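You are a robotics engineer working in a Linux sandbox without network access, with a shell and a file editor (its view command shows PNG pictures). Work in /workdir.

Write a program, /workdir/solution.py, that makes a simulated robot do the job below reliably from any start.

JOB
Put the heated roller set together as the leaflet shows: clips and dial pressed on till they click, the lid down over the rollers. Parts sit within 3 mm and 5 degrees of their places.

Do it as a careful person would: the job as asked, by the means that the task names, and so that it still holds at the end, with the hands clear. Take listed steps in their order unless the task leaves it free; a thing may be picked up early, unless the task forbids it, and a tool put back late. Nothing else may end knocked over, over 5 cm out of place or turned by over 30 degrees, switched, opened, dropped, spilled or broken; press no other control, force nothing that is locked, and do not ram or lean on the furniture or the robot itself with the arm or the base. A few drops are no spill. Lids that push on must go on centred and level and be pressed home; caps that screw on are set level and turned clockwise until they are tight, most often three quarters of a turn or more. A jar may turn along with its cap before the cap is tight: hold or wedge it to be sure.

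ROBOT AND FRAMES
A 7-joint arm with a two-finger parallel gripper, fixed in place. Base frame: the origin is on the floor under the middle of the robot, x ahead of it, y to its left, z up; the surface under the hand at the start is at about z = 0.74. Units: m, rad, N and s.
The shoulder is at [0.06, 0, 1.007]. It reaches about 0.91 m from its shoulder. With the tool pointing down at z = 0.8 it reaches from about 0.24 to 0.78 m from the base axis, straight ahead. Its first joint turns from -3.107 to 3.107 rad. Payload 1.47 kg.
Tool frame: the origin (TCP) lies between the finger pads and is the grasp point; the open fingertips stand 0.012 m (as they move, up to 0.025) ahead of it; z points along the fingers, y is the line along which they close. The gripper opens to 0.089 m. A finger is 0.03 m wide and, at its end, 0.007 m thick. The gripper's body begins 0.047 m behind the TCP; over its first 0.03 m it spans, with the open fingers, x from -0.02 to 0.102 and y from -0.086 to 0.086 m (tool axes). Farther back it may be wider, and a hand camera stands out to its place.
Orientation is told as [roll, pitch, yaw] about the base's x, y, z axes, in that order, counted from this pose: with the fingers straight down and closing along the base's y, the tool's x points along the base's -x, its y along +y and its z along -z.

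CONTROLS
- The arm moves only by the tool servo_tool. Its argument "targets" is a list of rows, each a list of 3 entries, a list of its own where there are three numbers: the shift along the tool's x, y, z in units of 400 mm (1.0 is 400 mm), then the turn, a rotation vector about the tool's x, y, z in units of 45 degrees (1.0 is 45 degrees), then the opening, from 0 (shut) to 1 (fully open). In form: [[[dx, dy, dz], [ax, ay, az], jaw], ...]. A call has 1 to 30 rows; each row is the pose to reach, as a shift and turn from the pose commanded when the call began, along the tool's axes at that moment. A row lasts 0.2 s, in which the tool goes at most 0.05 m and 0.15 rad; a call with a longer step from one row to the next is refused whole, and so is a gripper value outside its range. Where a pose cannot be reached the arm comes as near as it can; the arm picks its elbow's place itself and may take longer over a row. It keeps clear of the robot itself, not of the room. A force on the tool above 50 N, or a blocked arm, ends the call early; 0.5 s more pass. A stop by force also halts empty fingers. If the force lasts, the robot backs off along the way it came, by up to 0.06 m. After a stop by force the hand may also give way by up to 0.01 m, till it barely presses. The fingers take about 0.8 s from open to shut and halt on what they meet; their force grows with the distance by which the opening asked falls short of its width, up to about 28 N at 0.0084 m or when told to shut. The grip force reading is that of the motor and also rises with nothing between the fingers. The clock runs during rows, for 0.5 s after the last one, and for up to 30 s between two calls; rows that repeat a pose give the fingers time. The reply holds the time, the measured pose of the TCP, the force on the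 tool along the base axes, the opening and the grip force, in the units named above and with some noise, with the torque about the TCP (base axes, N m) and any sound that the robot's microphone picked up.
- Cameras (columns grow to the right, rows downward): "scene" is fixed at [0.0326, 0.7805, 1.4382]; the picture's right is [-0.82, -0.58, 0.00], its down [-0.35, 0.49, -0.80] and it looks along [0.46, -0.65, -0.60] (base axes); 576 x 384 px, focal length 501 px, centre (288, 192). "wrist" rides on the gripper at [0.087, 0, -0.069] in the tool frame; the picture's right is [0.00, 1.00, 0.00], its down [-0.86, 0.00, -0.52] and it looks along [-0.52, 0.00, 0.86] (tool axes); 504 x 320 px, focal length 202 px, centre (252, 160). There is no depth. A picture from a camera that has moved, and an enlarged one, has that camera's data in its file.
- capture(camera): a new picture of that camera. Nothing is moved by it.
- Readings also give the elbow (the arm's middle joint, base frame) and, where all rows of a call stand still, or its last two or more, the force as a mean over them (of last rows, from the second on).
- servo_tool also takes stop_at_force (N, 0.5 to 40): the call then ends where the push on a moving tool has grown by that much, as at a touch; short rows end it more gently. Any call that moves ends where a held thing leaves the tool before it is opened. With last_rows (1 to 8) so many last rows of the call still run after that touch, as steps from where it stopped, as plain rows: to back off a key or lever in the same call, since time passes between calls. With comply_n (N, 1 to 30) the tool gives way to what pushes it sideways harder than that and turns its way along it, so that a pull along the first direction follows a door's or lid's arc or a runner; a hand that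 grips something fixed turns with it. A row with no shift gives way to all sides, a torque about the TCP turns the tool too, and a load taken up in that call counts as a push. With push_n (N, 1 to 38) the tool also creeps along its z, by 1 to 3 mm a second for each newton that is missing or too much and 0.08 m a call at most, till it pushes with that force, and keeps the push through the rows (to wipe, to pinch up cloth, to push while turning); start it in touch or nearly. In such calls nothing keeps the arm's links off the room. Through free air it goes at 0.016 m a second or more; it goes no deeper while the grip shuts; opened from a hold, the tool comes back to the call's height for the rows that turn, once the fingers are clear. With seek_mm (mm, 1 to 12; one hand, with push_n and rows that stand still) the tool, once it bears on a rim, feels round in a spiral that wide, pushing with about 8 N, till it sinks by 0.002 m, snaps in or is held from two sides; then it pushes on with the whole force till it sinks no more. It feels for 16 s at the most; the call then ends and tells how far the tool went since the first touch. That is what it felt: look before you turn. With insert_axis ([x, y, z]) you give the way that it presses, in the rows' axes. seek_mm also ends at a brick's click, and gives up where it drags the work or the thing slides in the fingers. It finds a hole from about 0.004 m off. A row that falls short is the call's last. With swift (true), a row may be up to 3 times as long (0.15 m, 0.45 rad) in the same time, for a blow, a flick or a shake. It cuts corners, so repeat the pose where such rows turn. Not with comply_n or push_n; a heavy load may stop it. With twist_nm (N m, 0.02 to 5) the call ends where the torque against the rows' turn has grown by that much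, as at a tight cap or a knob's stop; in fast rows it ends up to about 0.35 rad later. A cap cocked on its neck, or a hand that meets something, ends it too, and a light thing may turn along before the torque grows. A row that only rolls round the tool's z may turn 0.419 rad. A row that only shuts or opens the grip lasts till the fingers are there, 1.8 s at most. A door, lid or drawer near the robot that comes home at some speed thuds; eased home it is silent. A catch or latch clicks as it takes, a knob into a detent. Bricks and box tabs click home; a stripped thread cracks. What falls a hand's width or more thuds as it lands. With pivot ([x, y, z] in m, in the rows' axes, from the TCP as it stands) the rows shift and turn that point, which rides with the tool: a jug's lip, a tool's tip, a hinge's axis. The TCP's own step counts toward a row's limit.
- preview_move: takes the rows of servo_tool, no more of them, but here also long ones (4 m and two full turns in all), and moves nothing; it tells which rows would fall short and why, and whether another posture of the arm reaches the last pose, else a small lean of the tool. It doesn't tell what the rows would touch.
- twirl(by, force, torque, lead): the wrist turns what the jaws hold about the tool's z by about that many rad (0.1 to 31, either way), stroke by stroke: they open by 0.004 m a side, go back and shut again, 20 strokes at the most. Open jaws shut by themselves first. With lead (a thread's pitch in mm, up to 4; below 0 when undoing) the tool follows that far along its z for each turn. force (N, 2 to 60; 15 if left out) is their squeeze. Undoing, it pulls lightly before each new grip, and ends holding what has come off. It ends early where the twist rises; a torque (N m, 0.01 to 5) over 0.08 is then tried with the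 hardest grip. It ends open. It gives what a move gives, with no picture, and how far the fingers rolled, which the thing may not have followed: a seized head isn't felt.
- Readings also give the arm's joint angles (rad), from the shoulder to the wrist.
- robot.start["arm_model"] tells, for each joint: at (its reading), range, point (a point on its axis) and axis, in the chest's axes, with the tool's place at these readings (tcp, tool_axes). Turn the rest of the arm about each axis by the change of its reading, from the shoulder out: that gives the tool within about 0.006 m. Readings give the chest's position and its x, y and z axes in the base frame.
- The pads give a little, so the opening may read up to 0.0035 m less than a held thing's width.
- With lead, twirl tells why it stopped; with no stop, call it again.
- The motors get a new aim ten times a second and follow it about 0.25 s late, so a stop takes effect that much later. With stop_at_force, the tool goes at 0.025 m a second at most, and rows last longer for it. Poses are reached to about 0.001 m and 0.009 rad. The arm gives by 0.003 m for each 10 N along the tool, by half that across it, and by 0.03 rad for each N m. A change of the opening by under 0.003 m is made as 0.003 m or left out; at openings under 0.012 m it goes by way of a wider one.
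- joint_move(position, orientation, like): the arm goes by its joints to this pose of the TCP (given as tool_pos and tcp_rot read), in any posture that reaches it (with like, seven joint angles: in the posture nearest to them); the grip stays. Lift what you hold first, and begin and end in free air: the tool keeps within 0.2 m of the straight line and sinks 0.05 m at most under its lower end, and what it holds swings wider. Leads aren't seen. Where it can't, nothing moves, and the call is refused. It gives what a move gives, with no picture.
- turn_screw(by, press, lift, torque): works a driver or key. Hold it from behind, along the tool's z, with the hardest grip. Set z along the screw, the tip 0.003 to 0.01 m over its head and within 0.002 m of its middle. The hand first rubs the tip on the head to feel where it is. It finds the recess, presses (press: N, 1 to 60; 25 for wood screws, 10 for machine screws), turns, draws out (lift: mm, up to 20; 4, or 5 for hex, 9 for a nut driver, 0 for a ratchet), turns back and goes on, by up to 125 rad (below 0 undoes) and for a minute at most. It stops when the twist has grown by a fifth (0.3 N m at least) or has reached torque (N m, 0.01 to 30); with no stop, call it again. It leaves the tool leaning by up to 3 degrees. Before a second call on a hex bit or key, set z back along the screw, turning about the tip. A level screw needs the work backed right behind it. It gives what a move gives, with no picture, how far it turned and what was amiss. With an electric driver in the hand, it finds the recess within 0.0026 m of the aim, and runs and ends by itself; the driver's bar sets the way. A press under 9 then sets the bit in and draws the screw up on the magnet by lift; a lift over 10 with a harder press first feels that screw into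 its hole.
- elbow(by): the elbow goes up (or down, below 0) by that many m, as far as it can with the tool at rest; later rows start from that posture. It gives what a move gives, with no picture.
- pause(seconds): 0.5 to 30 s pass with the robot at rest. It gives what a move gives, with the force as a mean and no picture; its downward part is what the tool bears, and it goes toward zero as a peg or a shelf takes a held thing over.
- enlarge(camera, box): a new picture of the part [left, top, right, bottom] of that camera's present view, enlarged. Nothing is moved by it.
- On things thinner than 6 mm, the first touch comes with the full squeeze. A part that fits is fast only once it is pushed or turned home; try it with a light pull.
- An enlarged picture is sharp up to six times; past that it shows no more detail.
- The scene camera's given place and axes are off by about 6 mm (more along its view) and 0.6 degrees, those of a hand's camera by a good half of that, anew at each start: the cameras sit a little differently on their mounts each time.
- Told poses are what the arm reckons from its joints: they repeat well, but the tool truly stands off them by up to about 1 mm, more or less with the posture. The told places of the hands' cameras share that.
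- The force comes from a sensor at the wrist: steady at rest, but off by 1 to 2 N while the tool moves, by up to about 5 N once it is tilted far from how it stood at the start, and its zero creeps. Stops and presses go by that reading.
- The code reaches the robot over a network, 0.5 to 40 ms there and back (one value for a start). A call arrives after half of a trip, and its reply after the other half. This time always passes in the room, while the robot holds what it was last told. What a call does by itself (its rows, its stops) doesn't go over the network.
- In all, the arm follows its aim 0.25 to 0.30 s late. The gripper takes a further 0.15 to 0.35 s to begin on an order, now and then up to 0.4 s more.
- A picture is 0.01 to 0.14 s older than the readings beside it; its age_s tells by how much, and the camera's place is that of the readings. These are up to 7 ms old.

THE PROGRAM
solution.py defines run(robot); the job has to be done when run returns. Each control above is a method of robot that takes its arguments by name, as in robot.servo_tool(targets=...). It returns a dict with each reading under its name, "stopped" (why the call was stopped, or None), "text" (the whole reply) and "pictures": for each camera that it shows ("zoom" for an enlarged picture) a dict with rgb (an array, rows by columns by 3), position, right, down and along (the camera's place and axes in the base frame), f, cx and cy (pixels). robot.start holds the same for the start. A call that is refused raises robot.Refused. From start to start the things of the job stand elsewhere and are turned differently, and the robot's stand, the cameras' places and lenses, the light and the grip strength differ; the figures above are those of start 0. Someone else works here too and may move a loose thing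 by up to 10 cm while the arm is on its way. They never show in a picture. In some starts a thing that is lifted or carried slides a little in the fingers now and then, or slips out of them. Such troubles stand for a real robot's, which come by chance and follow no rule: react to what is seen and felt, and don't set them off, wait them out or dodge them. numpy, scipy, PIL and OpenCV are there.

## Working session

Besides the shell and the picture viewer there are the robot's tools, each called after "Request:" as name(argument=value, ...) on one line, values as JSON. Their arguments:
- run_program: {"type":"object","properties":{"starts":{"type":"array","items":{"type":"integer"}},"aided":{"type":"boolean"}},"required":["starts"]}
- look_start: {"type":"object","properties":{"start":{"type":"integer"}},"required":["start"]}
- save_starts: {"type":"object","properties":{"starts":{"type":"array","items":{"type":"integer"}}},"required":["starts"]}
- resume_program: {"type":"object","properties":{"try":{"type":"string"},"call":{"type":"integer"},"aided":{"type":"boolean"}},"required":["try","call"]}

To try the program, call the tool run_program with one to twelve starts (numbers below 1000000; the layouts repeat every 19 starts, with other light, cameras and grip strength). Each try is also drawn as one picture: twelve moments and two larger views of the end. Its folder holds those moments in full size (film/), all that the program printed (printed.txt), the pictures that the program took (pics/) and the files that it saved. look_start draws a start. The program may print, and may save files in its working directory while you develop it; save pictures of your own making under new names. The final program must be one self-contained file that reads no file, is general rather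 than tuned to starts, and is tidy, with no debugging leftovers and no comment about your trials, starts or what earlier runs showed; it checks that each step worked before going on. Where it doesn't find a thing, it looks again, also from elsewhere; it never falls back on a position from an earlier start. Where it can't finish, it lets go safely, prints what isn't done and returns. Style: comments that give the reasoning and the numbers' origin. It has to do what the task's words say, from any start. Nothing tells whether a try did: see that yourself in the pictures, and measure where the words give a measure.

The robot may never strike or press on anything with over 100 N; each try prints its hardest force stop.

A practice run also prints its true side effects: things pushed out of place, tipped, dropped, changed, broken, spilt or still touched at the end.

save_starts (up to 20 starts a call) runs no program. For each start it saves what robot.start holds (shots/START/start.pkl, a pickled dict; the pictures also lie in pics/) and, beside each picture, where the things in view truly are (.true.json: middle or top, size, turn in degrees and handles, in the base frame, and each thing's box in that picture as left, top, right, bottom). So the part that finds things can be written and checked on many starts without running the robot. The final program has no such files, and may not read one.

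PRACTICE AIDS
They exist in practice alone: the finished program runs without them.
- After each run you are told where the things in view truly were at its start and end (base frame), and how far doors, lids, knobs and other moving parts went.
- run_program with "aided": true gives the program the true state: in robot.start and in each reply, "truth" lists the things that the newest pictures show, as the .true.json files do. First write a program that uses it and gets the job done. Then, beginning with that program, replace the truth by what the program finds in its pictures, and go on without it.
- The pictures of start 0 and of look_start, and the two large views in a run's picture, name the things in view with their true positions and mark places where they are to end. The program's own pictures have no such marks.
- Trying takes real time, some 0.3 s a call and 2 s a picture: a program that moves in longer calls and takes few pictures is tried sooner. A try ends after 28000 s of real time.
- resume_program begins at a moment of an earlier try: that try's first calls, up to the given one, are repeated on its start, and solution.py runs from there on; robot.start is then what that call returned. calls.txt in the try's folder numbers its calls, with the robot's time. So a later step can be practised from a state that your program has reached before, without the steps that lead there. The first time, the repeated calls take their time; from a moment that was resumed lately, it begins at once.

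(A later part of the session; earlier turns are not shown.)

```bash
cd /workdir; cat src/25_things.py src/30_view.py src/40_fit.py
```

```text
# ---------------------------------------------------------------- the things, as measured in close pictures
# A part's frame has its origin in the middle of its foot and z up its axis. A clip's gap faces its -y, the
# dial's pointer its +y. The warmer's origin lies on the table under the middle of its plate, with +y toward
# its back. The leaflet has gaps to the front and the pointer to the back: every part takes the warmer's yaw.

BOARD = 0.008                                   # the two boards' thickness; their rim is 2 mm more
DECK, PLATE, POST_TOP = 0.038, 0.046, 0.092     # heights on the warmer
PLATE_HALF = (0.117, 0.066)
PLATE_BOX = ((-0.117, -0.066, 0), (0.117, 0.066, PLATE))
POSTS = [(x, 0.034, 0.011) for x in (-0.078, 0, 0.078)] + [(x, -0.034, 0.008) for x in (-0.087, -0.029, 0.029, 0.087)]
BODY = ((-0.125, -0.118, 0), (0.125, 0.073, DECK))
SPINDLE = np.array([0.085, -0.094, DECK])
SPINDLE_LENGTH = 0.009
DOTS = np.array([SPINDLE + (-0.0167 * np.sin(a), 0.0167 * np.cos(a), 0.0006) for a in rad(40) * np.arange(-3, 4)])
FLANGE = 0.004                                  # a roller's foot, on which its clip comes to rest
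HALF_GAP = rad(51)
LID_HALF, LID_TOP = (0.121, 0.070), 0.080
SPACING = 0.002                                 # between the points of an outline


def arc(radius, z, half=np.pi, at=(0, 0)):
    """Points and tangents of a circle, or of the part within half of the +y direction."""
    n = max(12, int(2 * half * radius / SPACING))
    a = half * (2 * (np.arange(n) + 0.5) / n - 1)
    points = np.c_[at[0] + radius * np.sin(a), at[1] + radius * np.cos(a), np.full(n, z)]
    return np.hstack([points, np.c_[np.cos(a), -np.sin(a), np.zeros(n)]])


def segment(a, b, spacing=SPACING):
    a, b = np.array(a, float), np.array(b, float)
    n = max(2, int(np.linalg.norm(b - a) / spacing))
    return np.hstack([a + (b - a) * (np.arange(n)[:, None] + 0.5) / n, np.tile(unit(b - a), (n, 1))])


def rectangle(half, z):
    """A level rectangle's sides, without the rounded corners."""
    x, y = half
    return np.vstack([segment((-x + 0.005, s * y, z), (x - 0.005, s * y, z), 0.004) for s in (-1, 1)]
                     + [segment((s * x, -y + 0.005, z), (s * x, y - 0.005, z), 0.004) for s in (-1, 1)])


def ring(radius, z, n=24):
    a = np.arange(n) * 2 * np.pi / n
    return np.c_[radius * np.cos(a), radius * np.sin(a), np.full(n, z)]


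def box_corners(low, high):
    return np.array(list(itertools.product(*zip(low, high))), float)


def box_distance(points, low, high):
    d = np.maximum(np.asarray(low) - points, points - np.asarray(high))
    x, y, z = np.moveaxis(d, -1, 0)
    return np.linalg.norm(np.maximum(d, 0), axis=-1) + np.minimum(np.maximum(np.maximum(x, y), z), 0)


def cylinder_distance(points, radius, z0, z1):
    out = np.hypot(points[..., 0], points[..., 1]) - radius
    over = np.maximum(z0 - points[..., 2], points[..., 2] - z1)
    return np.hypot(np.maximum(out, 0), np.maximum(over, 0)) + np.minimum(np.maximum(out, over), 0)


def through_tube(points, eye, radius):
    """Where the lines from the points (0) to the eye (1) enter and leave an endless tube round z."""
    d = eye - points
    a = np.maximum((d[:, :2] ** 2).sum(1), 1e-12)
    b = (points[:, :2] * d[:, :2]).sum(1)
    root = b * b - a * ((points[:, :2] ** 2).sum(1) - radius ** 2)
    half = np.sqrt(np.maximum(root, 0))
    return np.where(root > 0, (-b - half) / a, 9), np.where(root > 0, (-b + half) / a, 9)


def through_slab(start, end, low, high):
    d = np.where(np.abs(end - start) < 1e-9, 1e-9, end - start)
    a, b = (low - start) / d, (high - start) / d
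    return np.minimum(a, b), np.maximum(a, b)


class Kind:
    """A shape turned about z: solids (radius, from z, to z), with the edges that show on it."""
    colour = None
    wall = (0, 0)                               # the stretch of z that fingers can hold
    half_arc = np.pi
    twins = [Pose()]                            # the ways to turn it that leave it looking the same

    def __init__(self, name, solids, edges):
        self.name, self.solids, self.edges = name, solids, np.vstack(edges)
        self.radius = solids[0][0] if solids else 0
        self.height = max([s[2] for s in solids], default=0)
        self.extent = np.hypot(self.radius + 0.003, self.height / 2)       # no point lies farther from the middle
        self.pieces = [np.vstack([ring(r, a), ring(r, b)]) for r, a, b in solids]

    def outline(self, eye):
        """Edges as rows of point and tangent, with the two lines where the wall turns away from the eye."""
        rows = [self.edges]
        distance = np.hypot(eye[0], eye[1])
        if self.wall[1] and distance > self.radius * 1.5:
            for side in (-1, 1):
                a = wrap(np.arctan2(eye[0], eye[1]) + side * np.arccos(self.radius / distance))
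                if abs(a) <= self.half_arc:
                    x, y = self.radius * np.sin(a), self.radius * np.cos(a)
                    rows.append(segment((x, y, self.wall[0]), (x, y, self.wall[1])))
        return np.vstack(rows)

    def hides(self, points, eye):
        """Which points it hides from the eye; it counts as 0.2 mm smaller, so as not to hide its own skin."""
        hidden = np.zeros(len(points), bool)
        for radius, z0, z1 in self.solids:
            a, b = through_tube(points, eye, radius - 0.0002)
            c, d = through_slab(points[:, 2], eye[2], z0 + 0.0002, z1 - 0.0002)
            hidden |= np.maximum(np.maximum(a, c), 0) < np.minimum(np.minimum(b, d), 1)
        return hidden

    def distance(self, points):
        return np.min([cylinder_distance(points, *solid) for solid in self.solids], 0)


class Roller(Kind):
    def __init__(self, name, radius, disc, colour):
        super().__init__(name, [(radius, 0, 0.058), (radius - 0.002, 0, 0.060), (radius + 0.003, 0, FLANGE)],
                         [arc(disc, 0.060), arc(radius - 0.002, 0.060), arc(radius, 0.058), arc(radius, FLANGE)])
        self.colour, self.wall = colour, (FLANGE, 0.058)
        self.pieces = [np.vstack([ring(radius, FLANGE), ring(radius, 0.058), ring(radius - 0.002, 0.060)])]
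        self.twins = [Pose(R=yawed(a)) for a in rad(np.arange(0, 360, 15))]
        self.disc = ring(disc, 0.060)           # white, so it is no part of the coloured silhouette


class Clip(Kind):
    def __init__(self, name, radius, colour):
        length, inner = 0.044, radius - 0.0026
        self.half_arc = half = np.pi - HALF_GAP
        lips = [(s * r * np.sin(half), r * np.cos(half)) for s in (-1, 1) for r in (inner, radius)]
        super().__init__(name, [(radius, 0, length)],
                         [arc(r, z, half) for r in (inner, radius) for z in (0, length)]
                         + [segment((x, y, 0), (x, y, length)) for x, y in lips])
        self.colour, self.wall = colour, (0, length)
        self.twins = [Pose(), Pose((0, 0, length), turn((0, np.pi, 0)))]
        a = np.linspace(-half, half, 13)
        self.pieces = [np.array([(r * np.sin(b), r * np.cos(b), z) for b in a[k:k + 2] for r in (inner, radius)
                                 for z in (0, length)]) for k in range(12)]

    def hides(self, points, eye):
        hidden = np.zeros(len(points), bool)
        for radius in (self.radius - 0.0004, self.radius - 0.0022):
            for t in through_tube(points, eye, radius):
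                x, y, z = (points + t[:, None] * (eye - points)).T
                hidden |= ((t > 0) & (t < 1) & (z > 0.0002) & (z < self.height - 0.0002)
                           & (np.abs(np.arctan2(x, y)) < self.half_arc - 0.02))
        return hidden

    def distance(self, points):
        return np.maximum(super().distance(points), -self.radius * np.cos(HALF_GAP) - points[..., 1])


class Lid(Kind):
    """Held by its knob, which is the turned solid; the box is see-through and hides nothing."""

    def __init__(self):
        rounded_top = rectangle((0.1208, 0.0698), 0.0765)       # where the rounded edge shows from most sides
        super().__init__("lid", [(0.012, LID_TOP, 0.102)], [rounded_top, arc(0.0118, 0.102)])
        self.wall = (LID_TOP, 0.102)
        self.box = ((-LID_HALF[0], -LID_HALF[1], 0), LID_HALF + (LID_TOP,))
        self.pieces.append(box_corners(*self.box))
        self.twins = [Pose(), Pose(R=yawed(np.pi))]
        self.extent = 0.15
        self.feet = rectangle((0.118, 0.0673), 0), rectangle(LID_HALF, 0)

    def outline(self, eye):
        """Of each wall's foot, the edge on the eye's side shows."""
        rows = [super().outline(eye)]
        for foot, side in zip(self.feet, (-1, 1)):
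            outward = np.sign(foot[:, :2]) * (1 - np.abs(foot[:, 3:5]))
            rows.append(foot[side * ((eye[:2] - foot[:, :2]) * outward).sum(1) > 0.01])
        return np.vstack(rows)

    def distance(self, points):
        return np.minimum(super().distance(points), box_distance(points, *self.box))


class Dial(Kind):
    def __init__(self):
        super().__init__("dial", [(0.013, 0, 0.0165), (0.0115, 0, 0.018)],
                         [arc(0.0115, 0.018), arc(0.013, 0.0165), arc(0.013, 0)]
                         + [segment((x, 0.0035, 0.0182), (x, 0.0105, 0.0182), 0.0007) for x in (-0.0006, 0.0006)])
        self.wall = (0, 0.0165)


class Warmer(Kind):
    """The base with its posts, and with the parts that sit on it (things in its own frame)."""

    def __init__(self, fitted=()):
        super().__init__("warmer", [], [rectangle(PLATE_HALF, PLATE - 0.0005)])
        self.pieces = [box_corners(*BODY), box_corners(*PLATE_BOX)]
        self.members = list(fitted)
        for x, y, r in POSTS:
            post = Kind("post", [(r, PLATE, POST_TOP - 0.002), (r - 0.002, PLATE, POST_TOP)], [arc(r - 0.002, POST_TOP)])
            self.members.append(Thing(post, Pose((x, y, 0))))

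    def outline(self, eye):
        rows = [self.edges]
        for thing in self.members:
            own = thing.kind.outline(thing.pose.local(eye))
            rows.append(np.hstack([thing.pose(own[:, :3]), own[:, 3:] @ thing.pose.R.T]))
        return np.vstack(rows)

    def hides(self, points, eye):
        return np.any([thing.hides(points, eye) for thing in self.members], 0)

    def distance(self, points):
        return np.min([box_distance(points, *BODY), box_distance(points, *PLATE_BOX)]
                      + [thing.distance(points) for thing in self.members], 0)


DIAL, LID = Dial(), Lid()
LARGE_ROLLER = Roller("large roller", 0.018, 0.011, "purple")
SMALL_ROLLER = Roller("small roller", 0.013, 0.008, "pink")
LARGE_CLIP = Clip("large clip", 0.0209, "purple")
SMALL_CLIP = Clip("small clip", 0.0159, "pink")


class Seat:
    """Where a part belongs, in the warmer's frame. It meets its post, spindle or roller at the height mouth."""

    def __init__(self, kind, at, mouth, clicks=False):
        self.kind, self.pose, self.mouth, self.clicks = kind, Pose(at), mouth, clicks


STEPS = [[Seat(DIAL, SPINDLE + 0.001 * UP, DECK + SPINDLE_LENGTH, True)],       # in the leaflet's order
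         [Seat(LARGE_ROLLER if y > 0 else SMALL_ROLLER, (x, y, PLATE), POST_TOP) for x, y, _ in POSTS],
         [Seat(LARGE_CLIP if y > 0 else SMALL_CLIP, (x, y, PLATE + FLANGE), PLATE + 0.060, True) for x, y, _ in POSTS],
         [Seat(LID, (0, 0, DECK), PLATE + 0.060)]]


class Thing:
    """A kind at a pose."""

    def __init__(self, kind, pose, quality=1.0):
        self.kind, self.pose, self.quality = kind, pose, quality

    @property
    def middle(self):
        return self.pose((0, 0, self.kind.height / 2))

    @property
    def upright(self):
        return self.pose.R[2, 2] > np.cos(rad(20))

    def righted(self):
        """The same thing; a clip that stands on its other end is told as standing on its foot."""
        if isinstance(self.kind, Clip) and self.pose.R[2, 2] < -0.5:
            return Thing(self.kind, self.pose @ self.kind.twins[1], self.quality)
        return self

    def corners(self):
        return self.pose(np.vstack(self.kind.pieces))

    def distance(self, points):
        return self.kind.distance(self.pose.local(points))

    def hides(self, points, eye):
        return self.kind.hides(self.pose.local(points), self.pose.local(eye))


BARE_WARMER = Warmer()


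# ---------------------------------------------------------------- the hand

PAD_HALF, PAD_LENGTH = 0.0155, 0.040


def fingertip(opening):
    """How far the fingertips stand ahead of the TCP: they swing on links of 0.0575 m."""
    return 0.025 - 0.0575 + np.sqrt(0.0575 ** 2 - ((opening - 0.016) / 2) ** 2)


def finger_boxes(opening):
    """Pad, backing, joint and knuckles of both fingers, in tool axes."""
    t, y = fingertip(opening), opening / 2
    one = [(PAD_HALF, y, y + 0.007, t - PAD_LENGTH, t), (0.008, y, y + 0.0135, t - PAD_LENGTH, t - 0.008),
           (0.015, y, y + 0.016, t - 0.052, t - PAD_LENGTH), (0.015, min(y, 0.014), y + 0.030, t - 0.066, t - 0.050),
           (0.008, y, y + 0.047, t - 0.090, t - 0.060)]
    return [((-x, min(s * a, s * b), z0), (x, max(s * a, s * b), z1)) for x, a, b, z0, z1 in one for s in (-1, 1)]


PALM = ((-0.024, -0.051, -0.080), (0.024, 0.051, -0.047))
BODY_BOXES = [PALM, ((-0.038, -0.051, -0.150), (0.038, 0.051, -0.080)),
              ((-0.057, -0.028, -0.120), (-0.030, 0.028, -0.082)),       # the box on the back of the hand
              ((0.072, -0.015, -0.098), (0.108, 0.015, -0.060)),         # the camera and its bracket
              ((0.035, -0.006, -0.125), (0.080, 0.006, -0.085)),
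              ((-0.040, -0.040, -0.290), (0.040, 0.040, -0.150))]


def skin(box, step):
    """Points all over a box's faces."""
    low, high = np.array(box)
    points = np.array(list(itertools.product(*[np.linspace(a, b, int(np.ceil((b - a) / step)) + 1) for a, b in zip(low, high)])))
    return points[((points == low) | (points == high)).any(1)]


@functools.lru_cache(None)
def hand_skin(millimetres):
    """Points on the whole hand at that opening, in tool axes."""
    return np.vstack([skin(box, 0.007) for box in finger_boxes(millimetres / 1000)] + [skin(box, 0.016) for box in BODY_BOXES])


def hand_at(tool, opening):
    return tool(hand_skin(round(opening * 1000)))


# ---------------------------------------------------------------- pictures

def sample(image, pixels, how=cv2.INTER_LINEAR):
    """The image at an array of pixels; 0 outside of it."""
    pixels = np.asarray(pixels, np.float32)
    flat = pixels.reshape(-1, 2)
    rows = np.zeros((-(-len(flat) // 1000) or 1, 1000, 2), np.float32)
    rows.reshape(-1, 2)[:len(flat)] = np.clip(flat, -100, 10000)
    out = cv2.remap(image, rows, None, how)
    return out.reshape((-1,) + image.shape[2:])[:len(flat)].reshape(pixels.shape[:-1] + image.shape[2:])


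def fill(mask, pixels, value):
    """Fill the convex hull of the pixels."""
    cv2.fillConvexPoly(mask, cv2.convexHull(np.round(np.clip(pixels, -20000, 20000) * 16).astype(np.int32)), value, shift=4)


def grow(mask, pixels):
    size = 2 * int(round(pixels)) + 1
    return cv2.dilate(mask.astype(np.uint8), cv2.getStructuringElement(cv2.MORPH_ELLIPSE, (size, size)))


def contrast(change):
    """The size of a change of colour. Hue counts double: shadows have none."""
    grey = change.mean(-1, keepdims=True)
    return np.sqrt(grey[..., 0] ** 2 + 4 * ((change - grey) ** 2).sum(-1))


class View:
    """A picture with its camera. Pixel coordinates are array indices."""

    def __init__(self, rgb, told, f, centre, mount, opening):
        self.rgb, self.told, self.f, self.centre, self.opening = rgb, told, f, np.array(centre), opening
        self.size = np.array(rgb.shape[1::-1])
        self.tool = told @ CAMERA.inv()
        self.smooth = cv2.GaussianBlur(rgb.astype(np.float32), (0, 0), 0.7)
        logs = np.log(self.smooth + 10)         # the 10 keeps the grain of dark places from counting as colour
        self.chroma = logs[..., ::2] - logs[..., 1:2]       # red and blue, each against green
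        self.grain = np.median(contrast(self.smooth[::4, 2::4] - self.smooth[::4, :-2:4])) * 0.8
        self.remount(mount)

    def remount(self, mount):
        """Set the camera's true place, and mark the pixels that the hand leaves open."""
        self.camera = self.told @ mount
        hand = np.zeros(self.rgb.shape[:2], np.uint8)
        for box in finger_boxes(self.opening) + [((-0.024, -0.051, -0.056), PALM[1])]:
            fill(hand, self.project(self.tool(box_corners(*box))), 1)
        self.open = grow(hand, 0.0007 * self.scale(self.tool.p)) == 0

    def project(self, points):
        d = self.camera.local(points)
        return self.centre + self.f * d[..., :2] / np.maximum(d[..., 2:], 1e-3)

    def onto(self, pixels, z):
        """Where the pixels' rays meet the level z."""
        xy = (np.asarray(pixels, float) - self.centre) / self.f
        rays = np.concatenate([xy, np.ones_like(xy[..., :1])], -1) @ self.camera.R.T
        return self.camera.p + rays * (z - self.camera.p[2]) / np.minimum(rays[..., 2:], -1e-3)

    def inside(self, pixels, rim=0):
        return ((pixels >= rim) & (pixels <= self.size - 1 - rim)).all(-1)

    def sees(self, pixels):
        return sample(self.open.astype(np.uint8), pixels, cv2.INTER_NEAREST) > 0

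    def scale(self, point):
        """Pixels to a metre at that point."""
        return self.f / max(self.camera.local(point)[2], 1e-3)


def stitch(tiles):
    """Join two rows of two tiles. Each has an exposure of its own, so they are matched along the seams."""
    (a, b), (c, d) = [[t.astype(np.float32) + 1 for t in row] for row in tiles]

    def ratio(one, other):
        return np.median(one.mean(0) / other.mean(0), axis=0)

    b *= ratio(a[:, -2:].swapaxes(0, 1), b[:, :2].swapaxes(0, 1))
    c *= ratio(a[-2:], c[:2])
    d *= np.sqrt(ratio(b[-2:], d[:2]) * ratio(c[:, -2:].swapaxes(0, 1), d[:, :2].swapaxes(0, 1)))
    return np.vstack([np.hstack([a, b]), np.hstack([c, d])]) - 1


class Eye:
    """The hand camera."""

    def __init__(self, arm):
        self.arm = arm
        self.mount = Pose()                     # how the camera truly sits, from where it is told to
        first = arm.robot.start["pictures"]["wrist"]
        self.f, self.centre = first["f"], np.array([first["cx"], first["cy"]])
        self.size = np.array(first["rgb"].shape[1::-1])

    def view(self, rgb, picture):
        axes = Rotation.from_matrix(np.array([picture["right"], picture["down"], picture["along"]]).T).as_matrix()
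        return View(rgb, Pose(picture["position"], axes), picture["f"], (picture["cx"] - 0.5, picture["cy"] - 0.5),
                    self.mount, self.arm.opening)

    def enlarged(self, corner, size):
        box = [int(v) for v in np.r_[corner, corner + size]]
        return self.arm.robot.enlarge(camera="wrist", box=box)["pictures"]["zoom"]

    def doubled(self):
        """The whole field at twice the resolution, from four enlargements."""
        self.arm.settle()
        half = self.size // 2
        tiles = [[self.enlarged(half * (i, j), half) for i in (0, 1)] for j in (0, 1)]
        return self.view(stitch([[t["rgb"] for t in row] for row in tiles]), tiles[0][0])

    def close(self, points):
        """The largest enlargement (sharp up to six times) that holds the points."""
        self.arm.settle()
        d = (self.arm.pose @ CAMERA @ self.mount).local(points)
        pixels = np.clip(self.centre + self.f * d[:, :2] / np.maximum(d[:, 2:], 1e-3), 0, self.size)
        low, high = pixels.min(0), pixels.max(0)
        size = np.round(self.size * np.clip(((high - low) / self.size).max(), 1 / 6, 1))
        picture = self.enlarged(np.round(np.clip((low + high - size) / 2, 0, self.size - size)), size)
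        return self.view(picture["rgb"], picture)


def cube(centre, half):
    return np.asarray(centre) + np.array(list(itertools.product((-1, 1), repeat=3))) * half


# ---------------------------------------------------------------- fitting shapes to pictures

def colour_masks(view, white):
    """Pink and purple pixels. Against the warmer's white plate, red + 0.6 blue (each the log of its share of
    green) is about 0 on wood, boards and greys in warm or cool light, 0.24 on the pale pink clips and more on
    the other parts; purple has more blue than red, pink less."""
    red, blue = np.moveaxis(view.chroma - white, -1, 0)
    tint = red + 0.6 * blue
    coloured = (tint > 0.125) & (red > 0.06) & (view.smooth.max(-1) > 28) & view.open
    purple = blue - red > 0.06
    return {"pink": coloured & ~purple, "purple": coloured & purple, "tint": tint}


def silhouette(thing, view, corner=(0, 0), size=None):
    """The thing's mask in the view, or in a window of it; of a roller, the coloured part."""
    mask = np.zeros((view.size if size is None else size)[::-1], np.uint8)
    for piece in thing.kind.pieces:
        fill(mask, view.project(thing.pose(piece)) - corner, 1)
    if isinstance(thing.kind, Roller) and thing.pose.local(view.camera.p)[2] > thing.kind.height:
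        fill(mask, view.project(thing.pose(thing.kind.disc)) - corner, 0)
    return mask


def visible_outline(thing, view, others=()):
    """The outline's points that the view shows: in the thing's frame, as pixels, and their normals."""
    eye = view.camera.p
    rows = thing.kind.outline(thing.pose.local(eye))
    points = thing.pose(rows[:, :3])
    pixels = view.project(points)
    keep = view.sees(pixels) & view.inside(pixels, 3) & ~thing.hides(points, eye)
    for other in others:
        keep &= ~other.hides(points, eye)
    along = unit(view.project(points + 1e-4 * rows[:, 3:] @ thing.pose.R.T) - pixels)
    return rows[keep, :3], pixels[keep], along[keep, ::-1] * (-1, 1)


def edge_strength(view, pixels, normals, offsets):
    """Contrast across the line at these offsets along each normal; 1 is the least that counts as an edge."""
    steps = np.r_[offsets[0] - 1, offsets[0] - 0.5, offsets, offsets[-1] + 0.5, offsets[-1] + 1]
    where = pixels[:, None] + steps[None, :, None] * normals[:, None]
    aside = (normals[:, ::-1] * (-1, 1))[:, None]
    profile = sum(sample(view.smooth, where + k * aside) for k in (-2, -1, 0, 1, 2)) / 5
    least = np.maximum(0.025 * (profile.mean((1, 2))[:, None] + 40), 2 * view.grain)
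    return contrast(profile[:, 4:] - profile[:, :-4]) / least


def find_edges(view, pixels, normals, reach):
    """For each pixel the offset of the likeliest edge within reach along its normal, and whether there is one."""
    n = int(np.ceil(reach * 2)) + 1
    offsets = np.arange(-n, n + 1) / 2
    strength = edge_strength(view, pixels, normals, offsets)
    before, here, after = strength[:, :-2], strength[:, 1:-1], strength[:, 2:]
    tops = np.where((here >= before) & (here >= after) & (here > 1), here, 0)
    best = (np.sqrt(tops) * np.exp(-0.5 * (offsets[1:-1] / reach) ** 2)).argmax(1)
    a, b, c, found = (x[np.arange(len(best)), best] for x in (before, here, after, tops))
    return offsets[1:-1][best] + 0.25 * (a - c) / np.minimum(a - 2 * b + c, -1e-9), found > 0


def find_borders(thing, view, mask, pixels, normals, reach):
    """Like find_edges, but only where the silhouette ends, and in a colour mask: slower to mislead."""
    own = silhouette(thing, view)
    step = max(1.5, 0.0008 * view.scale(thing.middle))
    side = (sample(own, pixels - step * normals, cv2.INTER_NEAREST).astype(int)
            - sample(own, pixels + step * normals, cv2.INTER_NEAREST))
    offsets = np.arange(-int(reach) - 2, int(reach) + 3)
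    where = pixels[:, None] + offsets[None, :, None] * normals[:, None]
    profile = sample(mask.astype(np.float32), where)
    fall = (profile[:, :-2] - profile[:, 2:]) * side[:, None] * view.sees(where[:, 2:]) * view.sees(where[:, :-2])
    best = (fall * np.exp(-0.5 * (offsets[1:-1] / reach) ** 2)).argmax(1)
    return offsets[1:-1][best].astype(float), fall[np.arange(len(best)), best] > 0.6


def fit(thing, views, spread, reaches, others=(), masks=None, axes=np.eye(3), expected=None):
    """Move the thing till its outline lies on the edges in the views.

    spread is how far it may be from the expected pose (else its present one): three shifts and three turns about
    its middle, along the given axes. reaches are the search widths of the rounds, in m; with masks, the rounds
    wider than 2 mm go by the colour's border. The quality is the share of the outline that has found its edge.
    """
    expected = Thing(thing.kind, expected or thing.pose)
    thing = Thing(thing.kind, thing.pose, 0.0)
    frame = np.kron(np.eye(2), axes)
    stiffness = frame @ np.diag(1 / np.asarray(spread, float) ** 2) @ frame.T
    for reach in reaches:
        matches, shown = [], 0
        for k, view in enumerate(views):
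            points, pixels, normals = visible_outline(thing, view, others)
            if len(points) < 5:
                continue
            scale = view.scale(thing.middle)
            if masks and reach > 0.002:
                offsets, found = find_borders(thing, view, masks[k], pixels, normals, reach * scale)
            else:
                offsets, found = find_edges(view, pixels, normals, max(1.5, reach * scale))
            noise = np.hypot(0.5, 0.0002 * scale)           # half a pixel, and 0.2 mm for shape and calibration
            matches.append((view, points[found], (pixels + offsets[:, None] * normals)[found], normals[found],
                            noise, max(noise, 0.3 * reach * scale)))
            shown += len(points)
        for _ in range(4):
            middle = thing.middle
            H = stiffness.copy()
            g = stiffness @ np.r_[expected.middle - middle, turn_of(expected.pose.R @ thing.pose.R.T)]
            agreeing = 0
            for view, points, edges, normals, noise, slack in matches:
                world = thing.pose(points)
                d = view.camera.local(world)
                miss = ((edges - view.project(world)) * normals).sum(1)
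                pull = np.c_[normals, -(normals * d[:, :2]).sum(1) / d[:, 2]] * view.f / d[:, 2:] @ view.camera.R.T
                J = np.hstack([pull, np.cross(world - middle, pull)])
                weight = 0.25 / noise ** 2 / (1 + (miss / slack) ** 2) ** 2     # neighbours share their errors
                H += J.T @ (J * weight[:, None])
                g += J.T @ (weight * miss)
                agreeing += (np.abs(miss) < 1.6 * noise).sum()
            step = np.linalg.solve(H, g)
            spin = turn(step[3:])
            thing.pose = Pose(middle + step[:3] + spin @ (thing.pose.p - middle), spin @ thing.pose.R)
        thing.quality = agreeing / max(shown, 20)
    return thing


def level_grid(low, high, step, z):
    x, y = np.meshgrid(np.arange(low[0], high[0], step), np.arange(low[1], high[1], step), indexing="ij")
    return np.dstack([x, y, np.full_like(x, z)])


def blobs(mask):
    """Pixels (column, row) of each connected patch."""
    count, labels, stats, _ = cv2.connectedComponentsWithStats(mask.astype(np.uint8))
    for k in range(1, count):
        left, top, width, height, _ = stats[k]
        yield np.argwhere(labels[top:top + height, left:left + width] == k)[:, ::-1] + (left, top)
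```

```bash
cd /workdir; cat src/50_find.py src/60_scene.py
```

```text
# ---------------------------------------------------------------- finding things

WORKSPACE = ((0.22, -0.72), (0.98, 0.68))       # all that the arm can reach of the table, and a rim


def find_warmer(views, table, kind):
    """The warmer is a light plate in a dark frame: slide that pattern over the table, at every yaw."""
    step = 0.004
    grid = level_grid(*WORKSPACE, step, table + DECK + 0.004)
    total, count = np.zeros(grid.shape[:2], np.float32), np.zeros(grid.shape[:2], np.float32)
    for view in views:
        grey = np.log(cv2.blur(view.smooth.max(-1), (3, 3)) + 10)
        pixels = view.project(grid)
        seen = view.sees(pixels)
        total += seen * np.clip(sample(grey, pixels) - np.median(grey[view.open]), -0.7, 0.15)
        count += seen
    plan = np.pad(total / np.maximum(count, 1), 45)
    local = level_grid((-0.18, -0.18), (0.181, 0.181), step, 0.01)
    found = []
    for yaw in rad(np.arange(0, 360, 4)):
        points = local @ yawed(yaw)
        plate = box_distance(points, *PLATE_BOX) < -0.003
        frame = (box_distance(points, *BODY) < 0) & (box_distance(points, *PLATE_BOX) > 0)
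        pattern = (plate / plate.sum() - frame / frame.sum()).astype(np.float32)
        score = cv2.matchTemplate(plan, pattern, cv2.TM_CCORR)
        at = np.unravel_index(score.argmax(), score.shape)
        found.append((score[at], Pose((*grid[at][:2], table), yawed(yaw))))
    score, pose = max(found, key=lambda f: f[0])
    warmer = fit(Thing(kind, pose), views, (0.01, 0.01, 0.001, 1e-4, 1e-4, 0.1), (0.008, 0.005, 0.003, 0.002))
    return warmer if score > 0.25 and warmer.quality > 0.3 else None


def plate_white(views, warmer):
    """The plate's colour, which is white in truth: it tells the cast of the light and the camera."""
    points = warmer(level_grid((-0.1, -0.01), (0.1, 0.01), 0.004, PLATE).reshape(-1, 3))
    return np.median(np.vstack([sample(v.chroma, v.project(points))[v.sees(v.project(points))] for v in views]), axis=0)


def find_dots(view, warmer):
    """Centres of the white dots round the spindle, as (index, pixel) pairs; the guess may be 15 mm off."""
    step = 0.0002
    grid = level_grid(SPINDLE - 0.036, SPINDLE + 0.036, step, DOTS[0, 2])
    pixels = view.project(warmer.pose(grid))
    plan = cv2.GaussianBlur(sample(view.smooth.mean(-1), pixels), (0, 0), 1.5)
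    relief = cv2.morphologyEx(plan, cv2.MORPH_TOPHAT, cv2.getStructuringElement(cv2.MORPH_ELLIPSE, (21, 21)))
    relief *= grow(~view.sees(pixels), 10) == 0
    cells = np.round((DOTS - grid[0, 0])[:, :2] / step).astype(int)
    at_dots = np.array([relief[i - 75:i + 76, j - 75:j + 76] for i, j in cells])
    score = np.sqrt(at_dots).sum(0) + 3 * np.sqrt(np.sort(at_dots, 0)[2])       # many faint ones beat one glint
    shift = np.array(np.unravel_index(score.argmax(), score.shape)) - 75
    pairs = []
    for k, (i, j) in enumerate(cells + shift):
        window = np.s_[i - 11:i + 12, j - 11:j + 12]
        weight = np.maximum(relief[window] - 0.5 * relief[window].max(), 0)
        if relief[window].max() > 25 and weight.sum() - weight[1:-1, 1:-1].sum() < 0.02 * weight.sum():
            pairs.append((k, np.tensordot(weight, pixels[window], 2) / weight.sum()))
    return pairs if len(pairs) >= 4 else []


def dot_poses(arm, warmer, count=7):
    """Tool poses for looking at the dots, each chosen for what it adds to the knowledge of the camera's mount."""
    spindle = warmer.pose(SPINDLE)
    bearing = np.arctan2(spindle[1], spindle[0])
    options = []
    for twist, lean, x, y, distance in itertools.product(range(-120, 121, 40), (0, 15, 30, 45), (-0.8, 0, 0.8),
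                                                         (-0.55, -0.1), (0.22, 0.27, 0.33)):
        R = tool_axes(bearing, rad(lean)) @ yawed(rad(twist))
        ray = unit(np.array([x, y, 1]))
        tool = Pose(spindle - R @ CAMERA(ray * distance), R)
        camera, hand = tool @ CAMERA, hand_at(tool, 0.02)
        steep = (camera.R @ ray)[2] < -np.cos(rad(36))          # flatter, and the posts hide the dots
        free = hand[:, 2].min() > arm.table + HEADROOM and hand[:, 0].max() < warmer.pose.p[0] + 0.17
        if steep and free and arm.kin.reaches(tool):
            # How a shift and a turn of the camera, and a shift of the dots, change where it sees them.
            J = np.hstack([np.eye(3), np.cross(ray * distance, np.eye(3)), camera.R.T])
            options.append((tool, J.T @ (np.eye(3) - 0.8 * np.outer(ray, ray)) @ J / 0.0004 ** 2))
    known, chosen = np.diag(1 / np.repeat((0.004, 0.007, 0.01), 3) ** 2), []
    while options and len(chosen) < count:
        tool, gain = options.pop(int(np.argmax([np.linalg.slogdet(known + gain)[1] for _, gain in options])))
        q = arm.kin.solve(tool)
        if q is not None:
            known = known + gain
            chosen.append((q[6], tool))
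    return [tool for _, tool in sorted(chosen, key=lambda c: c[0])]


def calibrate(sightings, warmer):
    """The camera's true mount and the warmer's pose that fit the dots in all views, and the worst view's miss in m."""
    def unpack(x):
        return Pose(x[:3], turn(x[3:6])), Pose(warmer.pose.p + x[6:9], yawed(warmer.pose.yaw + x[9]))

    def misses(x):
        mount, pose = unpack(x)
        for view, pairs in sightings:
            d = (view.told @ mount).local(pose(DOTS[[k for k, _ in pairs]]))
            yield d[:, :2] - (np.array([p for _, p in pairs]) - view.centre) / view.f * d[:, 2:]

    def weighed(x):
        """The dots of a view share the arm's error of some 0.4 mm; the mount is told to 4 mm and 0.007 rad."""
        rows = [np.r_[m.mean(0) / 0.0004, (m - m.mean(0)).ravel() / 0.00015] for m in misses(x)]
        return np.concatenate(rows + [x[:3] / 0.004, x[3:6] / 0.007])

    x = least_squares(weighed, np.zeros(10), x_scale=0.001, loss="soft_l1", f_scale=2).x
    return *unpack(x), max(np.linalg.norm(m.mean(0)) for m in misses(x))


class Ground:
    """Where the table is bare, and how high a thing stands: wood is far yellower than boards, leaflet or floor."""
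    STEP = 0.004

    def __init__(self, views, white, table):
        self.grid = level_grid(*WORKSPACE, self.STEP, table)
        self.bare = np.zeros(self.grid.shape[:2], bool)
        for view in views:
            pixels = view.project(self.grid)
            red, blue = np.moveaxis(sample(cv2.blur(view.chroma, (3, 3)), pixels) - white, -1, 0)
            self.bare |= view.sees(pixels) & (red - blue > 0.19) & (red + 0.6 * blue < 0.11)   # wood 0.25+, boards 0.1
        wide = cv2.morphologyEx((~self.bare).astype(np.uint8), cv2.MORPH_OPEN, np.ones((21, 21)))   # not parts' feet
        self.floors = table + BOARD * wide
        self.tops = self.floors.copy()
        self.ends = self.grid[0, self.bare.sum(0) > 15, 1][[0, -1]]

    def cells(self, points):
        cells = np.round((points[..., :2] - WORKSPACE[0]) / self.STEP).astype(int)
        return tuple(np.clip(cells[..., k], 0, self.bare.shape[k] - 1) for k in (0, 1))

    def floor(self, points):
        return self.floors[self.cells(points)]

    def top(self, points):
        return self.tops[self.cells(points)]

    def heap(self, points):
        """Something that is no part fills these points, which lie 8 mm apart: the hand is to keep over it."""
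        heights = np.zeros_like(self.tops)
        np.maximum.at(heights, self.cells(points), points[:, 2] + 0.008)
        self.tops = np.maximum(self.tops, cv2.dilate(heights, np.ones((5, 5))))


def peaks(score, grid, apart, count):
    """The grid points of the highest scores, some way apart."""
    score = score.copy()
    for _ in range(count):
        at = np.unravel_index(score.argmax(), score.shape)
        yield score[at], grid[at]
        score[np.linalg.norm(grid - grid[at], axis=-1) < apart] = -np.inf


def find_lid(views, table):
    """The knob is a spot darker than all round it, which all views put at one place; the edges tell the yaw."""
    step = 0.003
    grid = level_grid(*WORKSPACE, step, table + BOARD + 0.091)
    radius = np.linalg.norm(level_grid((-0.033, -0.033), (0.034, 0.034), step, 0), axis=-1)
    darkness = np.full(grid.shape[:2], np.inf)
    for view in views:
        pixels = view.project(grid)
        grey = cv2.blur(sample(np.log(view.smooth.max(-1) + 10), pixels), (4, 4))
        around = cv2.erode(grey, (np.abs(radius - 0.030) < 0.002).astype(np.uint8))
        darkness = np.where(grow(~view.sees(pixels), 0.038 / step), darkness, np.minimum(darkness, around - grey))
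    darkness = cv2.GaussianBlur(np.where(np.isfinite(darkness), np.maximum(darkness, 0), 0), (0, 0), 0.006 / step)

    def edginess(lid):
        outlines = [(view, *visible_outline(lid, view)[1:]) for view in views]
        return sum(np.minimum(edge_strength(view, pixels, normals, np.arange(-8, 9) / 2).max(1), 4).sum()
                   for view, pixels, normals in outlines if len(pixels))

    found = []
    for _, knob in peaks(darkness, grid, 0.04, 4):
        guess = max((Thing(LID, Pose(knob - 0.091 * UP, yawed(a))) for a in rad(np.arange(0, 180, 3))), key=edginess)
        found.append(fit(guess, views, (0.01, 0.01, 0.005, 0.02, 0.02, 0.1), (0.012, 0.008, 0.004, 0.002, 0.0015)))
    lid = max(found, key=lambda thing: thing.quality)
    return lid if lid.quality > 0.35 else None


def point_dial(dial, views):
    """Turn the dial about its axis till its pointer lies on the reddest radius; that redness is returned too."""
    angles = rad(np.arange(0, 360, 2))
    radii = np.array([[yawed(a) @ (0, r, DIAL.height) for r in np.linspace(0.004, 0.010, 7)] for a in angles])
    total, count = np.zeros(len(angles)), np.zeros(len(angles))
    for view in views:
        pixels = view.project(dial.pose(radii))
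        total += (sample(view.chroma[..., 0], pixels) * view.sees(pixels)).sum(1)
        count += view.sees(pixels).sum(1)
    red = total / np.maximum(count, 1)
    return Thing(DIAL, dial.pose @ Pose(R=yawed(angles[red.argmax()])), dial.quality), red.max() - np.median(red)


def find_dial(views, white, table):
    """The pointer is a short, dark red stroke on white; the dial's middle lies 7 mm from it, toward one end."""
    guesses = []
    for view in views:
        green = view.smooth[..., 1]
        around = cv2.morphologyEx(green, cv2.MORPH_CLOSE, np.ones((7, 7)))
        strokes = blobs((green < 0.88 * around) & (around > np.median(green[view.open])) & view.open)
        for pixels, floor in itertools.product([p for p in strokes if 5 <= len(p) <= 100], (table, table + BOARD)):
            points = view.onto(pixels, floor + DIAL.height)
            middle = points.mean(0)
            _, sizes, axes = np.linalg.svd((points - middle) / np.sqrt(len(points)), full_matrices=False)
            beside = sample(view.chroma, view.project(middle + 0.004 * np.outer((-1, 1), axes[1])))
            red = view.chroma[pixels[:, 1], pixels[:, 0], 0].mean() - beside[:, 0].mean()
            if 0.0014 < sizes[0] < 0.004 and sizes[1] < 0.0013 and np.abs(beside - white).max() < 0.12 and red > 0.05:
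                guesses += [Thing(DIAL, Pose(middle - 0.007 * way - DIAL.height * UP, yawed(np.arctan2(-way[0], way[1]))))
                            for way in (axes[0], -axes[0])]
    found = [point_dial(fit(guess, views, (0.004, 0.004, 0.003, 0.05, 0.05, 0.1), (0.003, 0.002, 0.0015, 0.001)), views)
             for guess in guesses]
    return max((dial for dial, red in found if red > 0.05 and dial.quality > 0.42), key=lambda d: d.quality, default=None)


def attitudes(kind):
    """The ways in which a part can rest, each as a pose over a floor at z = 0 with its middle at x = y = 0."""
    lying = turn((rad(90), 0, 0))
    if isinstance(kind, Clip):
        ways = [(np.eye(3), 360, 20), (lying, 180, 12), (lying.T, 180, 12)]       # on end, as an arch, on its back
    else:
        ways = [(np.eye(3), 1, 1), (turn((rad(93), 0, 0)), 360, 12)]              # the flange props a lying roller
    for R, span, step in ways:
        rim = np.vstack(kind.pieces + [ring(r, z) for r, z, _ in kind.solids if isinstance(kind, Roller)]) @ R.T
        middle = R @ (0, 0, kind.height / 2)
        for yaw in rad(np.arange(0, span, step)):
            yield Pose((0, 0, 0), yawed(yaw)) @ Pose((-middle[0], -middle[1], -rim[:, 2].min()), R)


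class PartSearch:
    """Explains the pink or purple pixels of some views, part by part."""

    def __init__(self, views, white, colour, known, floor):
        self.views, self.colour, self.floor = views, colour, floor
        self.masks, self.votes, self.taken = [], [], []
        for view in views:
            masks = colour_masks(view, white)
            own, other = masks[colour], masks["purple" if colour == "pink" else "pink"]
            unsure = ~view.open | other
            for thing in known:
                if thing.kind is LID:           # tinted much like a pale clip
                    behind = grow(silhouette(thing, view), 3) > 0
                    own = own & ~(behind & (masks["tint"] < 0.33))
            self.masks.append(own)
            self.votes.append(np.where(own, 1, np.where(unsure, 0, -1)).astype(np.float32))
        for thing in known:
            if thing.kind.colour:
                self.explain(thing)

    def explain(self, thing):
        for view, votes in zip(self.views, self.votes):
            votes[(grow(silhouette(thing, view), 0.0015 * view.scale(thing.middle)) > 0) & (votes > 0)] = 0
        self.taken.append(thing)

    def matter(self, grid):
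        """Where something unexplained of this colour is: some view says so, and none says otherwise."""
        votes = np.array([sample(votes, view.project(grid), cv2.INTER_NEAREST) for view, votes in zip(self.views, self.votes)])
        return (votes > 0).any(0) & (votes >= 0).all(0)

    def agreement(self, thing):
        """Share of the silhouette that has the colour, and share that no other part has explained yet."""
        votes = np.concatenate([v[silhouette(thing, view) > 0] for view, v in zip(self.views, self.votes)])
        return (votes > 0).sum() / max((votes != 0).sum(), 1), (votes > 0).sum() / max(len(votes), 1)

    def guesses(self, spot, kinds):
        """The best pose near the spot for each way of resting: colour inside the silhouette, none just outside."""
        offsets = level_grid((-0.03, -0.03), (0.031, 0.031), 0.002, 0)
        centre, windows = spot + 0.02 * UP, []
        for view, votes in zip(self.views, self.votes):
            scale, middle = view.scale(centre), view.project(centre)
            if view.inside(middle, -0.02 * scale):
                half, more = int(0.05 * scale), int(0.05 * scale)
                corner = np.round(middle).astype(int) - half
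                patch = sample(votes, np.dstack(np.meshgrid(*[np.arange(c - more, c + 2 * half + 1 + more) for c in corner])),
                               cv2.INTER_NEAREST)
                windows.append((view, scale, corner, np.array([2 * half + 1] * 2), patch,
                                view.project(centre + offsets) - middle + more))
        found = []
        for kind in kinds:
            for pose in attitudes(kind):
                thing, score = Thing(kind, pose.shifted(spot)), np.zeros(offsets.shape[:2])
                for view, scale, corner, size, patch, shifts in windows:
                    inside = silhouette(thing, view, corner, size)
                    pattern = (2.0 * inside - grow(inside, 0.003 * scale)).astype(np.float32)
                    score += sample(cv2.matchTemplate(patch, pattern, cv2.TM_CCORR), shifts) / scale ** 2
                at = np.unravel_index(score.argmax(), score.shape)
                found.append((score[at], Thing(kind, thing.pose.shifted(offsets[at]))))
        return [thing for _, thing in sorted(found, key=lambda f: -f[0])]

    def part_at(self, spot, kinds):
        tried, best, best_score = [], None, 0
        for guess in self.guesses(spot, kinds):
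            if any(t.kind is guess.kind and np.linalg.norm(t.middle - guess.middle) < 0.008
                   and np.linalg.norm(turn_of(t.pose.R.T @ guess.pose.R)) < rad(25) for t in tried):
                continue
            tried.append(guess)
            thing = fit(guess, self.views, (0.01, 0.01, 0.004, 0.03, 0.03, 0.3), (0.006, 0.004, 0.003, 0.0015, 0.001),
                        masks=self.masks)
            coloured, fresh = self.agreement(thing)
            score = thing.quality * coloured ** 2
            if coloured > 0.8 and fresh > 0.25 and thing.quality > 0.4 and score > best_score:
                best, best_score = thing, score
            if len(tried) == 5:
                break
        return best

    def run(self, kinds):
        """The parts, and points of whatever else has this colour (the cloth, mostly)."""
        step = 0.004
        grid = level_grid(*WORKSPACE, step, 0)
        grid[..., 2] = self.floor(grid)
        parts, done = [], np.zeros(grid.shape[:2], bool)
        for _ in range(30):
            matter = self.matter(grid + 0.012 * UP) | self.matter(grid + 0.024 * UP)
            depth = cv2.distanceTransform(matter.astype(np.uint8), cv2.DIST_L2, 5) * step
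            bulk = grow(depth > 0.045, 0.075 / step) > 0      # far wider than any huddle of parts
            dense = cv2.GaussianBlur(matter.astype(np.float32), (0, 0), 0.008 / step) * (~bulk & ~done)
            at = np.unravel_index(dense.argmax(), dense.shape)
            if dense[at] < 0.33:
                break
            part = self.part_at(grid[at], kinds)
            if part:
                parts.append(part)
                self.explain(part)
            else:
                done |= np.linalg.norm(grid - grid[at], axis=-1) < 0.03
        solid = cv2.morphologyEx(matter.astype(np.uint8), cv2.MORPH_OPEN, np.ones((3, 3))) > 0
        rest = grid[::2, ::2][solid[::2, ::2]]
        rest = np.vstack([rest + z * UP for z in np.arange(0.006, 0.08, 0.008)])
        return parts, rest[self.matter(rest)]


# ---------------------------------------------------------------- what stands where

# Places of the camera (x, y) 0.4 m over the table, and the tool's lean: with the fingers all but shut, the first
# set shows most of the table twice. The second is for things that the first does not find.
SURVEYS = ([(0.46, 0.32, 30), (0.68, 0.32, 25), (0.68, 0, 25), (0.68, -0.32, 25), (0.46, -0.32, 30), (0.46, 0, 30)],
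           [(0.40, -0.16, 15), (0.58, -0.44, 30), (0.74, -0.16, 32), (0.74, 0.16, 32), (0.58, 0.44, 30), (0.40, 0.16, 15)])
COLOURS = {"pink": (SMALL_CLIP, SMALL_ROLLER), "purple": (LARGE_CLIP, LARGE_ROLLER)}


class Scene:
    """The table as last seen, kept up to date as parts are moved."""

    def __init__(self, arm, eye):
        self.arm, self.eye = arm, eye
        self.filled = []                        # seats that have their parts
        self.loose = []
        self.warmer = self.white = self.ground = None
        self.calibrated = False
        self.far = 0                            # the greatest x at which a thing has been seen

    def assembly(self):
        return Warmer([Thing(seat.kind, seat.pose) for seat in self.filled if seat.kind is not LID])

    def seated(self):
        return [Thing(seat.kind, self.warmer @ seat.pose) for seat in self.filled]

    def missing(self):
        """One entry for each free seat that no loose part is known for."""
        kinds = [seat.kind for step in STEPS for seat in step if seat not in self.filled]
        for part in self.loose:
            if part.kind in kinds:
                kinds.remove(part.kind)
        return kinds

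    def survey(self):
        """Look over the whole table; if something is missing, from further places too."""
        views = []
        for places in SURVEYS:
            for x, y, lean in places:
                R = tool_axes(0, rad(lean))
                tool = Pose(np.array([x, y, self.arm.table + 0.4]) - R @ CAMERA.p, R)
                self.arm.travel(self.arm.kin.drawn_in(tool), jaw=0.014)
                views.append(self.eye.doubled())
            warmer = find_warmer(views, self.arm.table, self.assembly())
            if warmer is None:
                continue
            if not self.calibrated:
                warmer = self.calibrate(warmer)
                for view in views:
                    view.remount(self.eye.mount)
            self.warmer = warmer.pose
            self.take_stock(views)
            if not self.missing():
                break
        if warmer is None:
            raise Trouble("the warmer is not to be seen")

    def calibrate(self, warmer):
        """The camera sits a little off its told place: measure that on the dots, and the table's height with it."""
        sightings = []
        for tool in dot_poses(self.arm, warmer):
            self.arm.travel(tool)
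            view = self.eye.close(cube(warmer.pose(SPINDLE), (0.03, 0.03, 0)))
            sightings.append((view, find_dots(view, warmer)))
        good = [sighting for sighting in sightings if sighting[1]]
        if len(good) < 5 or not sightings[-1][1]:
            raise Trouble("the warmer's dots are not where they were")
        mount, pose, miss = calibrate(good, warmer)
        if miss > 0.0015:                       # more than the arm's error explains
            raise Trouble("the warmer did not keep still")
        self.eye.mount, self.arm.table, self.calibrated = mount, pose.p[2], True
        return Thing(warmer.kind, pose)

    def take_stock(self, views):
        self.white = plate_white(views, self.warmer)
        self.ground = Ground(views, self.white, self.arm.table)
        self.loose = []
        wanted = self.missing()
        found = [find_lid(views, self.arm.table) if LID in wanted else None,
                 find_dial(views, self.white, self.arm.table) if DIAL in wanted else None]
        self.loose = [thing for thing in found if thing]
        for colour, kinds in COLOURS.items():
            parts, rest = PartSearch(views, self.white, colour, self.loose + self.seated(), self.ground.floor).run(kinds)
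            self.loose += parts
            self.ground.heap(rest)
        things = self.loose + [Thing(BARE_WARMER, self.warmer)]
        self.far = max([self.far] + [thing.corners()[:, 0].max() for thing in things])

    def clearance(self, points, spare):
        """How near the points come to what must not be touched, and to the loose parts. The part that is being
        handled, and a roller under it, stand at the point spare and do not count."""
        x, y, z = points.T
        # The leaflet stands 0.03 m or more behind all else and leans back by 30 degrees; walls may stand at the
        # table's ends. A floor can be neared more closely than things, as its height is known best.
        fixed = min((self.far + 0.025 + 0.5 * (z - self.arm.table) - x).min(), y.min() - self.ground.ends[0],
                    self.ground.ends[1] - y.max(), (z - self.ground.top(points)).min() + 0.003)
        low = points[z < self.arm.table + HEADROOM]

        def nearest(things):
            gaps = [0.01]
            for thing in things:
                middle = thing.middle
                if np.hypot(*(middle - spare)[:2]) > 0.008:
                    near = low[np.hypot(low[:, 0] - middle[0], low[:, 1] - middle[1]) < thing.kind.extent + 0.01]
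                    gaps += [thing.distance(near).min()] if len(near) else []
            return min(gaps)

        on_warmer = self.warmer.local(low)
        on_warmer = on_warmer[np.hypot(on_warmer[:, 0], on_warmer[:, 1]) < 0.19]
        return min(fixed, BARE_WARMER.distance(on_warmer).min(initial=1), nearest(self.seated())), nearest(self.loose)

    def free_spots(self):
        """Roomy places on the bare table, near the robot, where a part can be stood to take it anew."""
        grid = self.ground.grid
        room = cv2.distanceTransform(np.pad(self.ground.bare, 1).astype(np.uint8), cv2.DIST_L2, 5)[1:-1, 1:-1] * Ground.STEP
        for thing in self.loose + [Thing(BARE_WARMER, self.warmer)]:
            room = np.minimum(room, thing.distance(grid + 0.015 * UP))
        handy = np.minimum(room, 0.09) - 0.3 * np.abs(grid[..., 0] - 0.44) - 0.1 * np.abs(grid[..., 1] + 0.1)
        return [spot for score, spot in peaks(np.where(room > 0.045, handy, -np.inf), grid, 0.12, 2) if np.isfinite(score)]
```

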